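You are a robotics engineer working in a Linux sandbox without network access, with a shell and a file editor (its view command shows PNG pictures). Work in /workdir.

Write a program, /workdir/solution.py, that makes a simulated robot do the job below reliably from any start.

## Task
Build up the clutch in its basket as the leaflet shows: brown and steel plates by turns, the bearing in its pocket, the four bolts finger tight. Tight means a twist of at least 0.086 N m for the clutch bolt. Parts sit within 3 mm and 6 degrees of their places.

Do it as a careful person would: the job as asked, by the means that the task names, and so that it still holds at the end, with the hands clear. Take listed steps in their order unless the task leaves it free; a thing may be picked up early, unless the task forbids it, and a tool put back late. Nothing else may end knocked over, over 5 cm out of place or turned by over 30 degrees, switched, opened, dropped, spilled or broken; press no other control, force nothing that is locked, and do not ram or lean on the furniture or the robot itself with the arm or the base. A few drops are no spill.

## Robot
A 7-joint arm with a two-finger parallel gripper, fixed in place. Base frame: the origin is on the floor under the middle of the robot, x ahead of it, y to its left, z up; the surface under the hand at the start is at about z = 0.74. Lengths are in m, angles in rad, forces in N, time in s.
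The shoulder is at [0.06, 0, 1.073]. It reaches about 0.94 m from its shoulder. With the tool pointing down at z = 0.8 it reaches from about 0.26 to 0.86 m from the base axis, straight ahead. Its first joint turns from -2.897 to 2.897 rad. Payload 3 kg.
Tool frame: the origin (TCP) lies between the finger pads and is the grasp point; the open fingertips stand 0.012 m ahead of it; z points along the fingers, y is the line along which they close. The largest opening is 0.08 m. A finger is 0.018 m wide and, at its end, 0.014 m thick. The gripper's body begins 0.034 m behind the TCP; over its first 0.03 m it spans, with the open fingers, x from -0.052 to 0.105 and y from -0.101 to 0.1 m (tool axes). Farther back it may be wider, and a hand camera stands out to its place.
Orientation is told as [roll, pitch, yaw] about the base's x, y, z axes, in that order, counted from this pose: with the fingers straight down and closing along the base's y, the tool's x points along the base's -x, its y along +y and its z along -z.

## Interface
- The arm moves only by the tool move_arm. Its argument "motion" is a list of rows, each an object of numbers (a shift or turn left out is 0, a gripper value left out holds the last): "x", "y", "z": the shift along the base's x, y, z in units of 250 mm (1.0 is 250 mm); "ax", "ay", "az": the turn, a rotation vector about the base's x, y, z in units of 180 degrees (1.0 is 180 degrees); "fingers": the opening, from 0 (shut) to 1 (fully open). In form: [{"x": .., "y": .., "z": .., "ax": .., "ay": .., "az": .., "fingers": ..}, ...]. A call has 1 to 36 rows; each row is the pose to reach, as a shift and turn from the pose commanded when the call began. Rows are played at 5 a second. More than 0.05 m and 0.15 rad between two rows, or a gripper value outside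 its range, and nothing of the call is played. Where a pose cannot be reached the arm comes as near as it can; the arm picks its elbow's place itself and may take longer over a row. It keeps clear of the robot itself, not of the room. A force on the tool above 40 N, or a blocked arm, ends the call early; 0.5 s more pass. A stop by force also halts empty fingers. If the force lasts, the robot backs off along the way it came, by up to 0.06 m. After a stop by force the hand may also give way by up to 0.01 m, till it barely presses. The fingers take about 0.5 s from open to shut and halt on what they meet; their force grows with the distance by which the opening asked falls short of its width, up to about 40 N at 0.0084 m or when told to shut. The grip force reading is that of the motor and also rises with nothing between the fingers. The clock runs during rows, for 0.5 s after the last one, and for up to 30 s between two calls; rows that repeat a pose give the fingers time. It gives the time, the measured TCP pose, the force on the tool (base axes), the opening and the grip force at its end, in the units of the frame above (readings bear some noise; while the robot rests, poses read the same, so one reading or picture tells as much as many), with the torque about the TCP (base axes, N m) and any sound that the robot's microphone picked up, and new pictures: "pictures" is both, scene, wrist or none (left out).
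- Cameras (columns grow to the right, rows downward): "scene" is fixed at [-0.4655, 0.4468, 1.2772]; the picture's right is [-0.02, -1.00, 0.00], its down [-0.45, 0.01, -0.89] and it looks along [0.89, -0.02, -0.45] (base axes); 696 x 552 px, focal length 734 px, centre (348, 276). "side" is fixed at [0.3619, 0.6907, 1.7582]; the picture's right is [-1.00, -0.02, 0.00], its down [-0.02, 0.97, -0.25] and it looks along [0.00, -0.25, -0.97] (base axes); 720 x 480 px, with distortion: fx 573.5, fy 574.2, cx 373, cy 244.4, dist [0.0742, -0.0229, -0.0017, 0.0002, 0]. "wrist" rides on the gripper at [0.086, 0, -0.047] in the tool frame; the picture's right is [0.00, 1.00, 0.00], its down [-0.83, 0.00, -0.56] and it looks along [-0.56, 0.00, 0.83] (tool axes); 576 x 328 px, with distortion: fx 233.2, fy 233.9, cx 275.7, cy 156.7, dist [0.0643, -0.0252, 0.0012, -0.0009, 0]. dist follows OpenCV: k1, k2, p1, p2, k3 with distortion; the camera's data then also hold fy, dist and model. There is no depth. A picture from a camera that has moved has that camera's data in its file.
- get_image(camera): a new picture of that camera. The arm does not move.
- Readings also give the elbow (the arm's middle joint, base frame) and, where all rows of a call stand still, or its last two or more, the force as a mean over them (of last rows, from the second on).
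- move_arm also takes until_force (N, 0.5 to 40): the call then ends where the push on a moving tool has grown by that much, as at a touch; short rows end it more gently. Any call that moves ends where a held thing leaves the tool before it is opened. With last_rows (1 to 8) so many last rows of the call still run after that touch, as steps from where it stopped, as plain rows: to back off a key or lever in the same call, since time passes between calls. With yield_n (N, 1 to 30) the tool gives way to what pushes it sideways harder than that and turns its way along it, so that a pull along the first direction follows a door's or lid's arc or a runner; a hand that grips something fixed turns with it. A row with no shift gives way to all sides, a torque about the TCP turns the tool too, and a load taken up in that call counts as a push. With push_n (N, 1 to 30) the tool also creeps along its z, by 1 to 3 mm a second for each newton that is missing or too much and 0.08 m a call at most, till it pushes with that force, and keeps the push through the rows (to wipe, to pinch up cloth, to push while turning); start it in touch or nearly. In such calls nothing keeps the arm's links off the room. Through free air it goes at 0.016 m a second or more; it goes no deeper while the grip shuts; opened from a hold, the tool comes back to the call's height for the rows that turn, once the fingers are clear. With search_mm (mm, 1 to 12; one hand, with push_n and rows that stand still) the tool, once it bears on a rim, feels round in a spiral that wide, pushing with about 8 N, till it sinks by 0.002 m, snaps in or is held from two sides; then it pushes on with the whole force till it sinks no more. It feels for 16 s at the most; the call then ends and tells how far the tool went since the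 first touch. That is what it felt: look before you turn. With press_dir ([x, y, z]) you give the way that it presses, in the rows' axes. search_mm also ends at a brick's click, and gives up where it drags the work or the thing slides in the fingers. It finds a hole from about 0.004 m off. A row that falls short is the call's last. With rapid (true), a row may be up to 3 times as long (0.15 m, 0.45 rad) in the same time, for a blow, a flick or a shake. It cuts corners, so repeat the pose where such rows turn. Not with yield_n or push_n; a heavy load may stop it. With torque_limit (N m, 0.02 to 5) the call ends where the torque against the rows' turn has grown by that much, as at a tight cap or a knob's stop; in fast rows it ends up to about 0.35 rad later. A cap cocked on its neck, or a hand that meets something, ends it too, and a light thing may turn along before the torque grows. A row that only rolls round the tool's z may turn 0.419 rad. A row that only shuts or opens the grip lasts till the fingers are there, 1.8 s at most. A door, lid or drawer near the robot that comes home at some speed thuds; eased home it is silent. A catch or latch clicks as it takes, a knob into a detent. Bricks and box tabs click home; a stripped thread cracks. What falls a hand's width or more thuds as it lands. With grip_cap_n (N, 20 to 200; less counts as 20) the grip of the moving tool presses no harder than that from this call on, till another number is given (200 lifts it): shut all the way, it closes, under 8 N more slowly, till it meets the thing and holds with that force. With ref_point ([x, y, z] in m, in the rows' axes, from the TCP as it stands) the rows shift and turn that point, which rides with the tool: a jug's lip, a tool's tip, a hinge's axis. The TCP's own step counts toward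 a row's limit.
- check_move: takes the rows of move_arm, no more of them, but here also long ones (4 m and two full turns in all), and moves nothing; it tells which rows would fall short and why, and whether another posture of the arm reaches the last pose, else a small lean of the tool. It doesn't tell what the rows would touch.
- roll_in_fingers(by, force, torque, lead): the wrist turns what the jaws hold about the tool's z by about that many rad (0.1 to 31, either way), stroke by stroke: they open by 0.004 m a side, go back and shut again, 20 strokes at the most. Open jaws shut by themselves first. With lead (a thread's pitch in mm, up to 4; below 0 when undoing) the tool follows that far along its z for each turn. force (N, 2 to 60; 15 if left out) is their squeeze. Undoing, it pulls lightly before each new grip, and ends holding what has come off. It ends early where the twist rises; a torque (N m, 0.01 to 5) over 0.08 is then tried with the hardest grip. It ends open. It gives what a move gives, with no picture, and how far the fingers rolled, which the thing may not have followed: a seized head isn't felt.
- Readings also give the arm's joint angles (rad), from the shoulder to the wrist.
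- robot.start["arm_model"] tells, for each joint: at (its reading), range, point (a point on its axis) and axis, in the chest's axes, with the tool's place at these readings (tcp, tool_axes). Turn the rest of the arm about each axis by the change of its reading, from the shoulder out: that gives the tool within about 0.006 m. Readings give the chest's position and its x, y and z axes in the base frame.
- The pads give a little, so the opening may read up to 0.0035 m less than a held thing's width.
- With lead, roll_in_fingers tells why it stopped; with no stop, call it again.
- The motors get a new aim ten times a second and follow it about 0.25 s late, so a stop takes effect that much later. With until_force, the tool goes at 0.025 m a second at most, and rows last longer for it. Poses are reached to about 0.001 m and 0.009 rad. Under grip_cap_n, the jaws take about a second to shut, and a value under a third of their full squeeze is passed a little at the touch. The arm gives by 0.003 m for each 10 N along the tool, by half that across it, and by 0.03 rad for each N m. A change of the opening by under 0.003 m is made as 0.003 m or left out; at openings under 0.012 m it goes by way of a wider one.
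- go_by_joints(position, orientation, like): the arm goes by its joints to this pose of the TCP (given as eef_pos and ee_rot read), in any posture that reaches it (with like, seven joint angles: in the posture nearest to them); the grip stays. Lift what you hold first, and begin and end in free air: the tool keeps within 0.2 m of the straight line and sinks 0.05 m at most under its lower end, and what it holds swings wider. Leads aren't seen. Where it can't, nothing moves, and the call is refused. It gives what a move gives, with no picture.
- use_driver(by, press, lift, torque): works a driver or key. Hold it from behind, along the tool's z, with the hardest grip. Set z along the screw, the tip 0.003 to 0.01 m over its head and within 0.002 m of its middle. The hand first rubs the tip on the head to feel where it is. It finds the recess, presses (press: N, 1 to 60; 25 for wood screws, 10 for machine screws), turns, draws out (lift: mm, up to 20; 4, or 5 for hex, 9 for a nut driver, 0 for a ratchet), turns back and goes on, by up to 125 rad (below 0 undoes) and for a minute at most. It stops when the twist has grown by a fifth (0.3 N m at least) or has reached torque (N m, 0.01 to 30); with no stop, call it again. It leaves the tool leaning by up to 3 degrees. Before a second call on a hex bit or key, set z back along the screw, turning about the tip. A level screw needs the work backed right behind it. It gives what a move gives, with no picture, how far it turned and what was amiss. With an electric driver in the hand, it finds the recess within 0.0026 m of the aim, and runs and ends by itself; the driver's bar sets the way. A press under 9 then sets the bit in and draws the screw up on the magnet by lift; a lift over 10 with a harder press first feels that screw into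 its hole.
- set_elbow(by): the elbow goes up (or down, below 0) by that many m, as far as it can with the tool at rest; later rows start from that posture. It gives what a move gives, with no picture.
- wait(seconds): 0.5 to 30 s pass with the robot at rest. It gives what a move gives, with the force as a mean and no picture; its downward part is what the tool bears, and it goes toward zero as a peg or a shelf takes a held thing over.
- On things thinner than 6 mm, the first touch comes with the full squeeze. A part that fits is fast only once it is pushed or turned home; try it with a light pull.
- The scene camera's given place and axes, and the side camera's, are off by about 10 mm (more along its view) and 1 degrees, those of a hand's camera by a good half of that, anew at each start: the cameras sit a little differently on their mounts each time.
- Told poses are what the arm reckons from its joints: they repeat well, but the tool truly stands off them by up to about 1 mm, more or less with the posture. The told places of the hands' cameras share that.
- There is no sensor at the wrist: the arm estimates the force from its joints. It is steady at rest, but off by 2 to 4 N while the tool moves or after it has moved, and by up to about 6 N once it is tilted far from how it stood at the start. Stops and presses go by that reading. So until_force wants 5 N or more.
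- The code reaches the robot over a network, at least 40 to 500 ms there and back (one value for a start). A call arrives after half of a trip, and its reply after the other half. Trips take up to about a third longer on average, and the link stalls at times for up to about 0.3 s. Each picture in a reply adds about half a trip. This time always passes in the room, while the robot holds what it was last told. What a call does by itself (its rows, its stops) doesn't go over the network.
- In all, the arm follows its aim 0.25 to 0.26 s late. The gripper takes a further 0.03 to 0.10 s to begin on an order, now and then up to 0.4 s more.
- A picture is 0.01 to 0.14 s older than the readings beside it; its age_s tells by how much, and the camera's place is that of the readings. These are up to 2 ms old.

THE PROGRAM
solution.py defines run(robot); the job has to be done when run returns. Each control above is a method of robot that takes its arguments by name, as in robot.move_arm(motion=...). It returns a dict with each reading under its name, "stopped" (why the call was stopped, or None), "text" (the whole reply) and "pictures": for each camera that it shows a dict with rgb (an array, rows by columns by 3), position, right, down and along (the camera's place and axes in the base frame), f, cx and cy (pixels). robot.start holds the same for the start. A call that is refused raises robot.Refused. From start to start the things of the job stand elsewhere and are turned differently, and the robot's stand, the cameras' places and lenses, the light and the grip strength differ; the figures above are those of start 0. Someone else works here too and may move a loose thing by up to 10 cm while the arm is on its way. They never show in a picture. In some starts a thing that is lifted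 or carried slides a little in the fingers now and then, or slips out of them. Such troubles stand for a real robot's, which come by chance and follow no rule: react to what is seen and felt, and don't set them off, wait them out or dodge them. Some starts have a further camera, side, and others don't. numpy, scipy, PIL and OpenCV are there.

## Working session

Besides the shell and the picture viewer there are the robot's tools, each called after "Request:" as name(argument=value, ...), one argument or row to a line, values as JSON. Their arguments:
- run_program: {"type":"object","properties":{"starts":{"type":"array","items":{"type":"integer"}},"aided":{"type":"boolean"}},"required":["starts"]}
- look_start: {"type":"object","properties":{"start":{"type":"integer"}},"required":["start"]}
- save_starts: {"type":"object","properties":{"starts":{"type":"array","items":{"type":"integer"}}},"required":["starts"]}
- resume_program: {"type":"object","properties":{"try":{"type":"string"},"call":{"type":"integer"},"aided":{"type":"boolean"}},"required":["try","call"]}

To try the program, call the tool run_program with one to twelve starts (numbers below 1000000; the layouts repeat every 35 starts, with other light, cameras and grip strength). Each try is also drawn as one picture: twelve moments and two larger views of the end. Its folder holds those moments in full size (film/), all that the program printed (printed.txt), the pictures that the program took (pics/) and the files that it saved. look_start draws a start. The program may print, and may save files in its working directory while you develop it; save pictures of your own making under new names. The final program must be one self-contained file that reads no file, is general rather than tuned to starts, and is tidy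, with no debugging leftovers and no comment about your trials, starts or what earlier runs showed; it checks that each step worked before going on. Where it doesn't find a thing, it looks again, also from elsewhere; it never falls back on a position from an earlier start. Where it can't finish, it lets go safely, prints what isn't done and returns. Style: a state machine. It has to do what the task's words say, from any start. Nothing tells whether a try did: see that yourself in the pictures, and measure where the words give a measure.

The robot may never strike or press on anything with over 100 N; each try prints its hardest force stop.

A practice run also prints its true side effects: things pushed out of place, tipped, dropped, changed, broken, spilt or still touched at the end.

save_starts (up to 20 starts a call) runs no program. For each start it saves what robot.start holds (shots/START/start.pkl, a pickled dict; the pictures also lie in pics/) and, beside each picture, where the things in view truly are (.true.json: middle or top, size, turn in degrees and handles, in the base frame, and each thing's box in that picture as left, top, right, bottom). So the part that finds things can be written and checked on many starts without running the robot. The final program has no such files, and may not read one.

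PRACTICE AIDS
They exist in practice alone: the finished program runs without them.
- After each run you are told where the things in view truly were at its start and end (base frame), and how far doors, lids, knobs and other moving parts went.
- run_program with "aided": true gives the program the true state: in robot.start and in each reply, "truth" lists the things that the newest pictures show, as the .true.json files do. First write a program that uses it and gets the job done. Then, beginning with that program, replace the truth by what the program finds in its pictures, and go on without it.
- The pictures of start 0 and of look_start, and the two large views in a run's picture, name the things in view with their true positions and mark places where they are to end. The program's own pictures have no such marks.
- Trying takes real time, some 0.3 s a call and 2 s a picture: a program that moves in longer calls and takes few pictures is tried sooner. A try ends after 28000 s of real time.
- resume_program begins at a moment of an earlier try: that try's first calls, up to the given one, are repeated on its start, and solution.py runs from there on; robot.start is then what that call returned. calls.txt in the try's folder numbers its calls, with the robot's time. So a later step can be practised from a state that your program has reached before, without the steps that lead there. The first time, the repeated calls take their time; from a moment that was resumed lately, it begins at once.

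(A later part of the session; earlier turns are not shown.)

```bash
cd /workdir/dev; wc -l src/*; cat src/j_job.py
```

```text
  115 src/a_geometry.py
   99 src/b_shapes.py
   83 src/c_parts.py
  281 src/d_vision.py
   96 src/e_kinds.py
  193 src/f_arm.py
  246 src/g_bench.py
  245 src/h_find.py
  306 src/i_grasp.py
  392 src/j_job.py
 2056 total


# ----------------------------------------------------------------- the job

BENCH_HEIGHT = 0.74
HOVER = 92 * MM            # a part waits with its foot this high over the basket
SCREWING_TIPS = 86 * MM    # fingertips that turn a bolt just clear the bearing
BOLT_FREE = 19 * MM        # an opening that turns freely around a bolt's head
PITCH, THREAD = 1 * MM, 6 * MM
STROKE = np.pi
STROKE_START = np.mean(TWIST_RANGE) + STROKE / 2
LOW_STROKES = 6            # before these last ones, the bolt's flange stands over the bearing
PRISED = 1 * MM            # by this much a head that stands fast opens the jaws, past its flats
MAX_SETBACKS = 12          # for one part


class Job:
    """The state machine.  Each state is a method that returns the next state, or None."""

    def __init__(self, robot):
        self.arm = Arm(robot)
        self.troubles = Setback, robot.Refused, ValueError     # the last from a fit that fails
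        self.bench = self.pilot = None
        self.todo, self.loose = list(SEATS), []    # seats to fill, bolts to tighten
        self.sightings = {}                        # of parts on the bench, by kind
        self.part = self.views = self.grasp = self.seat = self.release = None
        self.proud = 0.0                           # how far a bolt has yet to go in
        self.astray = False                        # whether a part may have fallen on the basket
        self.setbacks, self.avoid = 0, []

    def run(self):
        state = self.find_basket
        while state is not None:
            print(f"{state.__name__} t {self.arm.reply['t']:.0f}")  #DEV
            try:
                state = state()
            except self.troubles as setback:
                print(f"Setback: {setback}")
                if isinstance(setback, ValueError): import traceback; print(traceback.format_exc())  #DEV
                self.setbacks += 1
                state = self.recover if self.setbacks <= MAX_SETBACKS else self.give_up

    @property
    def kind(self):
        return self.todo[0].kind if self.todo else BOLT

    @property
    def seats(self):
        """Where the next part may go."""
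        if self.kind is SPRING:
            return sorted((s for s in self.todo if s.kind is SPRING), key=lambda s: -s.place[1])
        return [self.todo[0], BORE] if self.kind is BOLT else self.todo[:1]

    @property
    def holding(self):
        return len(self.pilot.load) > 0 and abs(self.arm.opening - self.grasp.shut) > 2 * MM

    @property
    def held(self):
        return self.arm.pose @ self.grasp.hold

    def height_of(self, pose):
        return pose.p[2] - self.bench.height

    # ---- finding

    def find_basket(self):
        for guess in spot_basket(self.arm, BENCH_HEIGHT):
            basket = measure_basket(self.arm, guess)
            if basket is not None:
                self.bench = Bench(basket)
                self.pilot = Pilot(self.arm, self.bench)
                return self.survey
        return self.give_up

    def survey(self):
        self.pilot.survey(self.setbacks > 1, [self.part.p] if self.part else [])
        self.sightings = {}
        return self.choose

    def sighted(self, kind):
        """The parts of a kind that lie on the bench, as far as the last survey tells."""
        if kind not in self.sightings:
            self.sightings[kind] = sight(self.bench, kind, sum(s.kind is kind for s in self.todo))
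        return self.sightings[kind]

    def choose(self):
        """Takes the easiest part of the kind that is next, and another one after a setback."""
        self.pilot.straighten()
        if not self.todo:
            return self.tighten
        parts = self.sighted(self.kind)
        if not parts:
            self.astray = True
            raise Setback(f"no {self.kind.name} is in sight")
        self.part, self.seat = parts.pop(self.setbacks % len(parts)), None
        return self.examine

    def examine(self):
        """Measures the part from close by."""
        self.views = [self.pilot.look(self.part.p, 0.15, steep=True)]
        for _ in range(2 if self.kind is BOLT else 1):
            self.views.append(self.pilot.look(self.part.p, others=self.views))
        fit = measure(self.bench, self.views, self.kind, self.part.p)
        if fit is None:
            raise Setback(f"the {self.kind.name} is not where it was")
        self.part = fit.pose
        return self.plan

    def search_basket(self):
        """Looks from all sides whether the part has fallen on or against the basket."""
        self.astray, self.views = False, []
        for _ in range(5):
            self.views.append(self.pilot.look(self.bench.basket(Z * 0.04), 0.18, self.views))
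        fit = find_stray(self.bench, self.views, self.kind)
        if fit is None:
            return self.survey
        self.part, self.seat = fit.pose, None
        for seat in self.seats:
            offset = self.bench.basket.inverse()(self.part.p) - seat.place
            if self.kind is BOLT and length(offset) < 9 * MM and self.part.tilt < 25 * DEG:
                self.seat = seat
                return self.centre_bolt if seat is BORE else self.verify
        return self.plan

    def plan(self):
        kind, poses = self.kind, [self.part]
        if len(self.avoid) > 2 * MAX_SETBACKS:
            return self.give_up
        if kind is BEARING and self.part.tilt > 60 * DEG:      # either face may come on top
            poses.append(self.part @ kind.turned_over)
        if kind.ring:
            rack = find_rack(self.bench, self.views, self.part)
            self.bench.racks += [] if rack is None else [rack]
        else:
            rack = known_rack(self.bench, self.part)
        for self.part in poses:
            self.grasp = plan_grasp(self.bench, self.views, kind, self.part, rack, self.seats,
                                    self.avoid)
            if self.grasp is not None and (self.grasp.final or self.place_to_put()):
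                return self.pick
        raise Setback(f"the {kind.name} cannot be reached")

    def place_to_put(self):
        plates = self.sighted(BROWN) + self.sighted(STEEL) if self.kind.ring else []
        return plan_put_down(self.bench, self.kind, self.part, self.grasp, plates)

    # ---- handling

    def pick(self):
        arm, kind, grasp = self.arm, self.kind, self.grasp
        tool = self.part @ grasp.hold.inverse()
        self.avoid.append(tool)
        fingers = tool(finger_points(grasp.room))
        lift = next((lift for lift in np.arange(12, 100) * MM
                     if self.bench.clearance(fingers + Z * lift).min() > 4.5 * MM), 0.1)
        self.pilot.approach(tool, lift, grasp.room)
        fit = fit_shape([self.pilot.snap()], kind.shape, self.part, spread(0.7, 0.3, 0.3, 0.7),
                        (4, 2.5, 1.5), self.bench.built, kind.body_colour)
        print(f"   hover q {fit.quality:.2f} n {fit.count} moved {fit.pose.step_from(self.part) * 1e3}")  #DEV
        if fit.quality < 0.25 * kind.quality:
            raise Setback(f"the {kind.name} is not under the hand")
        if fit.quality > 0.6 * kind.quality:
            self.part = fit.pose
        arm.settle_at((self.part @ grasp.hold.inverse()).shifted(Z * lift))
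        if self.pilot.lower(lift + grasp.press) > 4.5 * MM:
            raise Setback(f"the fingers do not get at the {kind.name}")
        self.close_on(self.part)
        return self.carry if grasp.final else self.put_down

    def close_on(self, part):
        """Grips a part, which the fingers centre between them, and lifts it."""
        arm, kind, grasp = self.arm, self.kind, self.grasp
        hold = arm.pose.inverse() @ part
        arm.set_fingers(grasp.shut)
        if abs(arm.opening - grasp.shut) < 2 * MM:
            raise Setback(f"the fingers missed the {kind.name}")
        if grasp.final and abs(arm.opening - grasp.width) > 4 * MM:
            raise Setback(f"the fingers did not get a proper hold of the {kind.name}")
        self.note_hold(Pose([hold.p[0], grasp.hold.p[1], hold.p[2]], hold.R))
        self.astray = True
        outward = (part.p - self.bench.basket.p) * [1, 1, 0]
        under_lifter = length(outward) < 0.045 and self.height_of(part) < POST_TOP
        if kind.radius < 20 * MM and under_lifter:
            arm.move(arm.aim.shifted(unit(outward) * 8 * MM + Z * 3 * MM))
        self.pilot.rise(0.025)
        self.require_hold()

    def note_hold(self, hold):
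        self.grasp.hold = hold
        self.pilot.load = hold(np.r_[self.kind.shape.points[::5], [-Z * self.kind.foot]])

    def require_hold(self):
        if not self.holding:
            raise Setback(f"the {self.kind.name} has slipped out of the fingers")

    def let_go(self):
        arm, grasp = self.arm, self.grasp
        if grasp is not None and arm.asked == grasp.shut:
            arm.set_fingers(grasp.room - 2 * MM if grasp.shut else max(arm.opening + 7 * MM, 0.02))
        self.pilot.load = NO_POINTS
        self.pilot.withdraw()

    def put_down(self):
        """Moves the part to where it can be taken anew, in the way that it has to go in."""
        place, self.seat = self.place_to_put() or self.part, None
        self.pilot.approach(place @ self.grasp.hold.inverse(), 0.03)
        self.require_hold()
        self.pilot.lower(0.028 if self.kind.ring else 0.03)
        if self.kind is LIFTER and 20 * DEG < place.tilt < MOST_TILT:
            self.arm.set_fingers(OPEN)      # lets it tip over freely
        self.let_go()
        self.part = place
        return self.examine

    def setting_in(self):
        """The hand that lets the part go in its seat, and how far above that it waits first."""
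        drop = np.round(HOVER + self.kind.foot - self.height_of(self.release), 3)
        return self.release @ self.grasp.hold.inverse(), drop

    def carry(self, seats=None):
        opening = self.arm.opening + (0 if self.kind.ring else 7 * MM)
        for margin in (MM, 0):
            _, self.seat, self.release = plan_release(self.bench, seats or self.seats,
                                                      self.grasp.hold, opening, margin)
            if self.seat is not None:
                break
        if self.seat is None:
            raise Setback(f"the {self.kind.name} cannot be set in as it is held")
        print(f"   release at {self.bench.basket.inverse()(self.release.p) * 1e3}, twist {twist_of(self.release @ self.grasp.hold.inverse()) / DEG:.0f} lean {angle_between((self.release @ self.grasp.hold.inverse()).axis, -Z) / DEG:.0f} w {self.arm.opening * 1e3:.1f}")  #DEV
        self.pilot.approach(*self.setting_in())
        return self.check_hold

    def carry_to_bore(self):
        return self.carry([BORE])

    def check_hold(self):
        """Measures how the part sits in the fingers, in case it has slid."""
        self.require_hold()
        kind, before = self.kind, self.grasp.hold
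        if kind is BOLT:          # too dark against the fingers: its way in has to tell
            return self.set_in
        fit = measure_hold(self.arm.view(in_hand=True), kind, before)
        slide = length(fit.pose(-Z * kind.foot) - before(-Z * kind.foot))
        print(f"   in hand q {fit.quality:.2f} n {fit.count} moved {fit.pose.step_from(before) * 1e3} slide {slide * 1e3:.1f}")  #DEV
        if fit.quality < 0.6 * kind.quality:
            raise Setback(f"the {kind.name} sits askew in the fingers")
        if kind.radius > 20 * MM or slide > 1.3 * MM:
            self.note_hold(fit.pose)
            if slide > 3 * MM or angle_between(before.axis, fit.pose.axis) > 5 * DEG:
                self.setbacks += 1
                print(f"The {kind.name} has slid in the fingers.")
                return self.carry if self.setbacks <= MAX_SETBACKS else self.give_up
        return self.set_in

    def set_in(self):
        """Lowers the part till the basket guides it, feeling for the way if it catches."""
        arm = self.arm
        hand, drop = self.setting_in()
        arm.settle_at(hand.shifted(Z * drop))
        print(f"   off by {arm.pose.step_from(hand.shifted(Z * drop)) * 1e3}")  #DEV
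        self.pilot.lower(drop)
        print(f"   part at {self.bench.basket.inverse()(self.held.p) * 1e3}")  #DEV
        if self.holding and self.height_of(self.held) > self.seat.guided:
            arm.feel_for_hole()
            print(f"   searched, part at {self.bench.basket.inverse()(self.held.p) * 1e3}")  #DEV
        if self.holding and self.height_of(self.held) > self.seat.guided:
            raise Setback(f"the {self.kind.name} does not go in")
        self.let_go()
        if self.seat is BORE:
            return self.centre_bolt
        self.proud = THREAD
        return self.run_down if self.kind is BOLT else self.verify

    def verify(self):
        """Looks whether the part sits in its place, from another side if it does not seem so."""
        kind, seated, views = self.kind, self.bench.basket @ flat_pose(self.seat.place), []
        for _ in range(3):
            views.append(self.pilot.look(seated.p, 0.13, others=views))
            self.proud = height_over_seat(self.bench, views, self.seat)
            if self.proud is not None and abs(self.proud) < (1.6 if kind.ring else 2.5) * MM:
                if kind is BOLT:
                    self.loose.append(self.seat)
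                self.todo.remove(self.seat)
                self.bench.built += self.bench.placed(self.seat.filled)
                self.seat, self.setbacks, self.avoid, self.astray = None, 0, [], False
                return self.choose
        if kind is BOLT and self.proud is not None and self.setbacks < MAX_SETBACKS:
            self.setbacks += 2
            return self.run_down
        self.seat = None
        raise Setback(f"the {kind.name} does not sit in its place")

    # ---- bolts

    def reach_bolt(self, place, tips, twist, opening):
        """Brings the open fingers down around a bolt's head, with their tips to a height."""
        point = self.bench.basket([*place[:2], tips + FINGERTIP])
        hand = Pose(point, hand_turn(bearing_of(point) + twist))
        self.pilot.approach(hand, 0.014, opening)
        self.arm.settle_at(hand.shifted(Z * 0.014))
        if self.pilot.lower(0.014) > 2.5 * MM:
            raise Setback("the fingers do not get around the bolt")
        self.arm.settle_at(hand)

    def centre_bolt(self):
        """Centres the bolt that stands in the bearing by two crossed grips, and lifts it."""
        arm = self.arm
        self.reach_bolt(BORE.place, BEARING_TOP + BOLT.tips, -45 * DEG, BOLT.room)
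        arm.set_fingers(0)
        centre = [*arm.pose.p[:2], self.bench.height + BEARING_TOP]
        arm.roll(-90 * DEG, BOLT.room)
        self.part = flat_pose(centre, arm.pose.yaw)
        self.grasp = Grasp(Pose(), BOLT.room, BOLT.width, 0, True)
        self.close_on(self.part)
        return self.carry

    def run_down(self):
        """Screws the bolt in, stroke by stroke, to just short of its seat."""
        arm = self.arm
        strokes = round(self.proud / PITCH * 2 * np.pi / STROKE) - 1
        rise = 2 * MM * (strokes > LOW_STROKES)
        self.reach_bolt(self.seat.place, SCREWING_TIPS + rise, STROKE_START, BOLT_FREE)
        for left in range(strokes, 0, -1):
            if rise and left == LOW_STROKES:
                arm.move(arm.aim.shifted(-Z * rise))
            stopped = arm.roll(STROKE, 0)
            print(f"   stroke w {arm.opening * 1e3:.1f} F {arm.reply['ft_force']} off {self.bench.basket.inverse()(arm.pose.p) * 1e3} q {arm.reply['joint angles']}")  #DEV
            if stopped or arm.opening < BOLT.width / 2 or arm.roll(-STROKE, BOLT_FREE):
                break
        self.let_go()
        return self.verify

    def tighten(self):
        """Turns the next bolt on till it stands fast and its head prises the hardest grip open."""
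        if not self.loose:
            return self.finish
        arm, step = self.arm, 10 * DEG
        tips = SCREWING_TIPS - 0.5 * MM * min(self.setbacks, 2)
        self.reach_bolt(self.loose[0].place, tips, STROKE_START, BOLT_FREE)
        for _ in range(4):
            arm.set_fingers(0)
            least = arm.opening
            for _ in range(round(STROKE / step)):
                if arm.move(arm.aim.spun(step)) or arm.opening < BOLT.width / 2:
                    raise Setback("the fingers lost the bolt's head")
                print(f"   tighten w {arm.opening * 1e3:.1f} torque {arm.reply['ft_torque'][2]}")  #DEV
                least = min(least, arm.opening)
                if arm.opening > least + PRISED:
                    self.let_go()
                    self.loose.pop(0)
                    self.setbacks = 0
                    return self.tighten
            arm.roll(-STROKE, BOLT_FREE)
        raise Setback("the bolt does not get tight")

    # ---- ends

    def recover(self):
        """Frees the hand after a setback, and goes on from what it then finds."""
        if self.pilot is None:
            return self.find_basket
        self.arm.call("wait", seconds=1)
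        if self.holding:
            self.pilot.withdraw()
            upright_bolt = self.kind is BOLT and self.part.tilt < 45 * DEG
            return self.carry_to_bore if upright_bolt and self.seat is not BORE else self.put_down
        self.let_go()
        self.pilot.straighten()
        if not self.todo:
            return self.tighten
        if self.seat not in (None, BORE):
            return self.verify
        return self.search_basket if self.astray else self.survey

    def finish(self):
        with contextlib.suppress(*self.troubles):
            self.pilot.rise(0.1)
        print("The clutch is built up and its bolts are tight.")

    def give_up(self):
        if self.pilot is not None:
            with contextlib.suppress(*self.troubles):
                if self.holding:
                    self.pilot.lower(self.height_of(self.held))
                self.let_go()
        missing = [f"{seat.kind.name} not fitted" for seat in self.todo]
        print("Not done:", "; ".join(missing + ["bolt not tightened"] * len(self.loose)))


def run(robot):
    Job(robot).run()
```

```bash
cd /workdir/dev; cat src/f_arm.py; cat src/e_kinds.py
```

```text
# ------------------------------------------------------------------ moving

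SHOULDER = np.array([0.06, 0.0, 1.073])
UPPER_ARM, FOREARM, FOREARM_SET, ARM_REACH = 0.327, 0.393, 12 * DEG, 0.712
WRIST_BEHIND, WRIST_ASIDE = 0.207, 0.088
TWIST_RANGE = -108 * DEG, 198 * DEG     # of the hand's yaw against the arm's heading
MAX_ROWS = 36
OPEN = 0.08
TOUCH = 8.0                             # N


class Setback(Exception):
    """A step did not work; the state machine decides how to go on."""


def box_points(*spans, gap=12 * MM):
    axes = [np.linspace(a, b, int(np.ceil(abs(b - a) / gap)) + 1) for a, b in spans]
    return np.array(list(itertools.product(*axes)))


HAND_BODY = np.vstack([
    box_points((-0.022, 0.022), (-0.102, 0.102), (-0.035, -0.035)),
    box_points((-0.03, 0.03), (-0.104, 0.104), (-0.07, -0.12), gap=0.03),
    box_points((-0.052, -0.052), (-0.02, 0.02), (-0.052, -0.09), gap=0.02),
    box_points((0.098, 0.098), (-0.017, 0.017), (-0.046, -0.046)),
    box_points((0.078, 0.115), (-0.017, 0.017), (-0.062, -0.085), gap=0.02),
    *(arc(0.055, Z * z, count=12)[:, 0] for z in (-0.13, -0.18, -0.23, -0.28))])
FOREARM_MIDDLES = np.array([[0, 0], [0, 0.13], [-0.1, 0.09], [-0.2, 0]])   # it bulges to the left
FOREARM_UNDERSIDE = box_points((-0.04, 0.04), (-0.04, 0.04), (-0.05, -0.05), gap=0.04)


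def finger_points(opening):
    points = []
    for side in (-1, 1):
        sections = finger_sections(opening, side)
        shares = np.linspace(0, 1, 4)
        weights = np.array([np.kron([1 - u, u], [1 - v, v]) for u in shares for v in shares])
        for a, b in zip(sections, sections[1:]):
            points += [weights @ (a + share * (b - a)) for share in (0, 0.33, 0.67)]
    return np.vstack(points)


def bearing_of(point):
    """The heading of the arm when it reaches for a point."""
    return heading(point - SHOULDER)


def twist_of(pose):
    """The hand's yaw against the arm's heading, counted as the last joint has to turn it."""
    upright = swing(pose.axis, -Z) @ pose.R
    middle = np.mean(TWIST_RANGE)
    return wrap(heading(-upright[:, 0]) - bearing_of(pose.p) - middle) + middle


def wrist_of(pose):
    """The wrist that goes with a pose of the hand, with its x along the forearm."""
    flange = pose.p - WRIST_BEHIND * pose.axis - SHOULDER
    wrist = flange - WRIST_ASIDE * unit(flange - (flange @ pose.axis) * pose.axis)
    span = length(wrist)
    bend = (FOREARM ** 2 + span ** 2 - UPPER_ARM ** 2) / (2 * FOREARM * span)
    dip = FOREARM_SET - np.arcsin(wrist[2] / span) + np.arccos(np.clip(bend, -1, 1))
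    return Pose(SHOULDER + wrist, turn(Z * heading(wrist)) @ turn(Y * dip))


def with_forearm(pose, points=HAND_BODY):
    """Points of the hand at a pose, and where the forearm's underside may then be."""
    wrist = wrist_of(pose)
    along = wrist.R[:, 0]
    middles = wrist.p + FOREARM_MIDDLES @ [along, unit(np.cross(along, pose.axis))]
    return np.vstack([pose(points), *(middle + FOREARM_UNDERSIDE for middle in middles)])


def within_reach(pose, spare=0.0):
    """Whether the arm can take a pose; with reach to spare, its wrist is also well bent."""
    wrist = wrist_of(pose)
    if not (0.22 + 3 * spare < length(wrist.p - SHOULDER) < ARM_REACH - spare
            and TWIST_RANGE[0] < twist_of(pose) < TWIST_RANGE[1]):
        return False
    _, sideways, up = pose.axis @ wrist.R
    if spare:
        return np.hypot(sideways, up) > 0.25 and up < 0.3 * abs(sideways)
    return up < 0.3 * abs(sideways) + 0.25


def route(start, goal):
    """Poses on the straight way to a goal, turning the way that the last joint allows."""
    twists = np.array([twist_of(start), twist_of(goal)])
    yaws = twists + np.unwrap([bearing_of(start.p), bearing_of(goal.p)])
    leans = np.array([turn_vector(swing(-Z, pose.axis)) for pose in (start, goal)])
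    sweep = np.hypot(yaws[1] - yaws[0], length(leans[1] - leans[0]))
    count = int(np.ceil(max(sweep / 0.13, length(goal.p - start.p) / 0.025, 1)))
    blends = [np.array([1 - k / count, k / count]) for k in range(1, count + 1)]
    return [Pose(w @ [start.p, goal.p], turn(w @ leans) @ hand_turn(w @ yaws)) for w in blends]


def pieces(start, goal, step):
    """Poses on the straight way to a goal, `step` apart at most."""
    whole = goal.step_from(start)
    count = int(np.ceil(max(length(whole[:3]) / step, length(whole[3:]) / 0.13, 1) - 1e-6))
    return [start.nudged(whole * k / count) for k in range(1, count + 1)]


def rows_through(start, poses):
    """Poses as rows of a call, whose turns go on past half a turn without a jump."""
    rows, turned = [], np.zeros(3)
    for pose in poses:
        shift, short = np.split(pose.step_from(start), 2)
        turned = min(short, short - 2 * np.pi * unit(short), key=lambda way: length(way - turned))
        values = np.r_[shift / 0.25, turned / np.pi].tolist()
        rows.append(dict(zip(("x", "y", "z", "ax", "ay", "az"), values)))
    return rows


class Arm:
    """The robot's controls.  `aim` and `asked` were ordered, `pose` and `opening` are read."""

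    def __init__(self, robot):
        self.robot = robot
        self.note(robot.start)
        self.aim, self.asked = self.pose, self.opening
        camera = robot.start["pictures"]["wrist"]
        axes = Rotation.from_matrix(np.transpose([camera[k] for k in ("right", "down", "along")]))
        self.mount = self.pose.inverse() @ Pose(camera["position"], axes.as_matrix())

    def note(self, reply):
        self.reply = reply
        turned = Rotation.from_euler("xyz", reply["ee_rot"]).as_matrix()
        self.pose = Pose(reply["eef_pos"], turned @ hand_turn(0))
        self.opening = reply["gripper_width"]
        return reply

    def call(self, control, **arguments):
        """Uses a control that leaves the arm where it sees fit."""
        self.note(getattr(self.robot, control)(**arguments))
        self.aim = self.pose
        return self.reply

    def can_follow(self, poses):
        sparse = poses[::-len(poses) // MAX_ROWS][::-1]
        try:
            reply = self.robot.check_move(motion=rows_through(self.aim, sparse))
        except self.robot.Refused:
            return False
        return "would fall short" not in reply

    def play(self, poses, opening=None, **options):
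        """Plays poses as rows; tells why it stopped early, if it did."""
        while poses:
            rows = rows_through(self.aim, poses[:MAX_ROWS])
            if opening is not None:
                self.asked = opening
                rows = [dict(row, fingers=float(np.clip(opening / OPEN, 0, 1))) for row in rows]
            self.note(self.robot.move_arm(motion=rows, **options))
            self.aim, poses = poses[len(rows) - 1], poses[len(rows):]
            if self.reply["stopped"]:
                self.aim = self.pose
                return self.reply["stopped"]
        return None

    def move(self, goal, step=0.04, rest=0, **options):
        return self.play(pieces(self.aim, goal, step) + [goal] * rest, **options)

    def set_fingers(self, opening):
        """Sets the fingers, once more if a stop has halted them."""
        if self.play([self.aim] * 2, opening) and self.play([self.aim] * 2, opening):
            raise Setback(f"the fingers were stopped: {self.reply['stopped']}")

    def roll(self, angle, opening):
        """Sets the fingers and then turns the hand about its own axis."""
        angles = np.linspace(0, angle, int(np.ceil(abs(angle) / 0.38)) + 1)
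        return self.play([self.aim.spun(a) for a in (*angles, angle)], opening)

    def settle_at(self, goal):
        """Gets as close to a pose as the motors' steps of 1 mm and half a degree allow."""
        grain = np.repeat([MM, 0.5 * DEG], 3)
        for _ in range(3):
            steps = goal.step_from(self.pose) / grain
            if np.abs(steps).max() < 0.62:
                break
            if self.move(self.aim.nudged(np.round(steps) * grain), rest=3):
                raise Setback(f"the hand met something: {self.reply['stopped']}")

    def feel_for_hole(self):
        """Presses down lightly and feels round till what is held sinks in."""
        self.play([self.aim] * 3, push_n=8, search_mm=3, press_dir=[0, 0, -1])
        self.aim = self.pose

    def view(self, in_hand=False):
        """A picture of the hand camera, in the room's axes or in the tool's."""
        picture = self.robot.get_image(camera="wrist")["pictures"]["wrist"]
        return View(picture, Pose() if in_hand else self.pose, self.opening, self.mount)


# ---------------------------------------------------------- kinds of parts

@dataclass(eq=False)
class Kind:
    """How a kind of part looks and how it is held.  Heights count from its shape's origin."""
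    name: str
    shape: Shape
    colour: object     # of the ring that it shows from above
    symmetry: int      # how many of its turns are alike; 0 if it is round
    quality: float     # the least with which a fit counts as this part
    inner: float       # radii of that ring
    radius: float
    foot: float        # how far down it reaches
    tips: float        # the height of the fingertips that hold it
    width: float       # the opening at which they meet it
    room: float        # the opening with which they pass it

    @property
    def ring(self):
        """Whether it is held from inside."""
        return self.room < self.width

    @property
    def slender(self):
        """Whether it can lie on its side."""
        return self.radius < 10 * MM

    @property
    def turned_over(self):
        """Where a flat part is, in its own axes, once it has changed its faces' places."""
        return Pose(-Z * self.foot, turn(X * np.pi))

    @property
    def body_colour(self):
        """The colour that tells its outline from other edges, if it has such a one."""
        return self.colour if self.slender else None


def kind_of_part(*traits, **sizes):
    return Kind(*traits, **{name: size * MM for name, size in sizes.items()})


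BROWN = kind_of_part("brown plate", brown_plate_shape(), Colours.brown, 8, 0.5,
                     inner=33.4, radius=45.8, foot=3, tips=-5.5, width=41.1, room=31)
STEEL = kind_of_part("steel plate", steel_plate_shape(), Colours.grey, 8, 0.56,
                     inner=33, radius=45, foot=2, tips=-5.5, width=34.6, room=26)
PRESSURE = kind_of_part("pressure plate", pressure_plate_shape(), Colours.grey, 4, 0.56,
                        inner=0, radius=45, foot=5, tips=6, width=23, room=34)
SPRING = kind_of_part("spring", spring_shape(), Colours.red, 0, 0.4,
                      inner=0, radius=8.3, foot=12, tips=3, width=15.8, room=25)
LIFTER = kind_of_part("lifter plate", lifter_shape(), Colours.gold, 4, 0.6,
                      inner=0, radius=33, foot=6, tips=-5, width=42.9, room=54)
BEARING = kind_of_part("bearing", bearing_shape(), Colours.grey, 0, 0.55,
                       inner=0, radius=13, foot=10, tips=-4.5, width=24.7, room=34)
BOLT = kind_of_part("bolt", bolt_shape(), Colours.black, 0, 0.32,
                    inner=0, radius=7, foot=12.3, tips=6.5, width=11.5, room=22)


@dataclass(eq=False)
class Seat:
    """Where a part goes, in the basket's axes."""
    kind: Kind
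    place: np.ndarray    # of its origin
    guided: float        # from this height down it is guided and may be let go
    floor: float         # the fingers have to stay above this

    @property
    def obstacles(self):
        return [*BASKET_FOOT, prism(0.052, -1, min(self.floor, WALL_TOP)),
                prism(0.035, -1, self.floor), *BASKET_POSTS]

    @property
    def filled(self):
        """The room that its part takes up above the basket's wall, with all that is under it."""
        top = self.place[2] + self.kind.shape.points[:, 2].max()
        if self.kind is LIFTER:
            return [prism(17.6 * MM, -1, top), *(prism(9.6 * MM, -1, top, post) for post in POSTS)]
        radius = 12 * MM if self.kind is PRESSURE else self.kind.radius
        return [prism(radius, -1, top, self.place)] if top > WALL_TOP else []


def seat_for(kind, height, guided, floor, post=ORIGIN):
    return Seat(kind, post + Z * height * MM, guided * MM, floor * MM)


SEATS = [    # in the leaflet's order
    *(seat_for(STEEL if k % 2 else BROWN, 29.6 + 2.5 * k - 0.5 * (k % 2), 52, 43)
      for k in range(7)),
    seat_for(PRESSURE, 49.4, 77, 50),
    *(seat_for(SPRING, 61.3, 83, 62.3, post) for post in POSTS),
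    seat_for(LIFTER, 79, 81.5, 62.3),
    seat_for(BEARING, 85, 87, 78.5),
    *(seat_for(BOLT, 78.4, 87, 84.5, post) for post in POSTS[[0, 2, 1, 3]])]
BORE = seat_for(BOLT, 85, 94.5, 89)      # the bearing's bore, in which a bolt is stood upright
```

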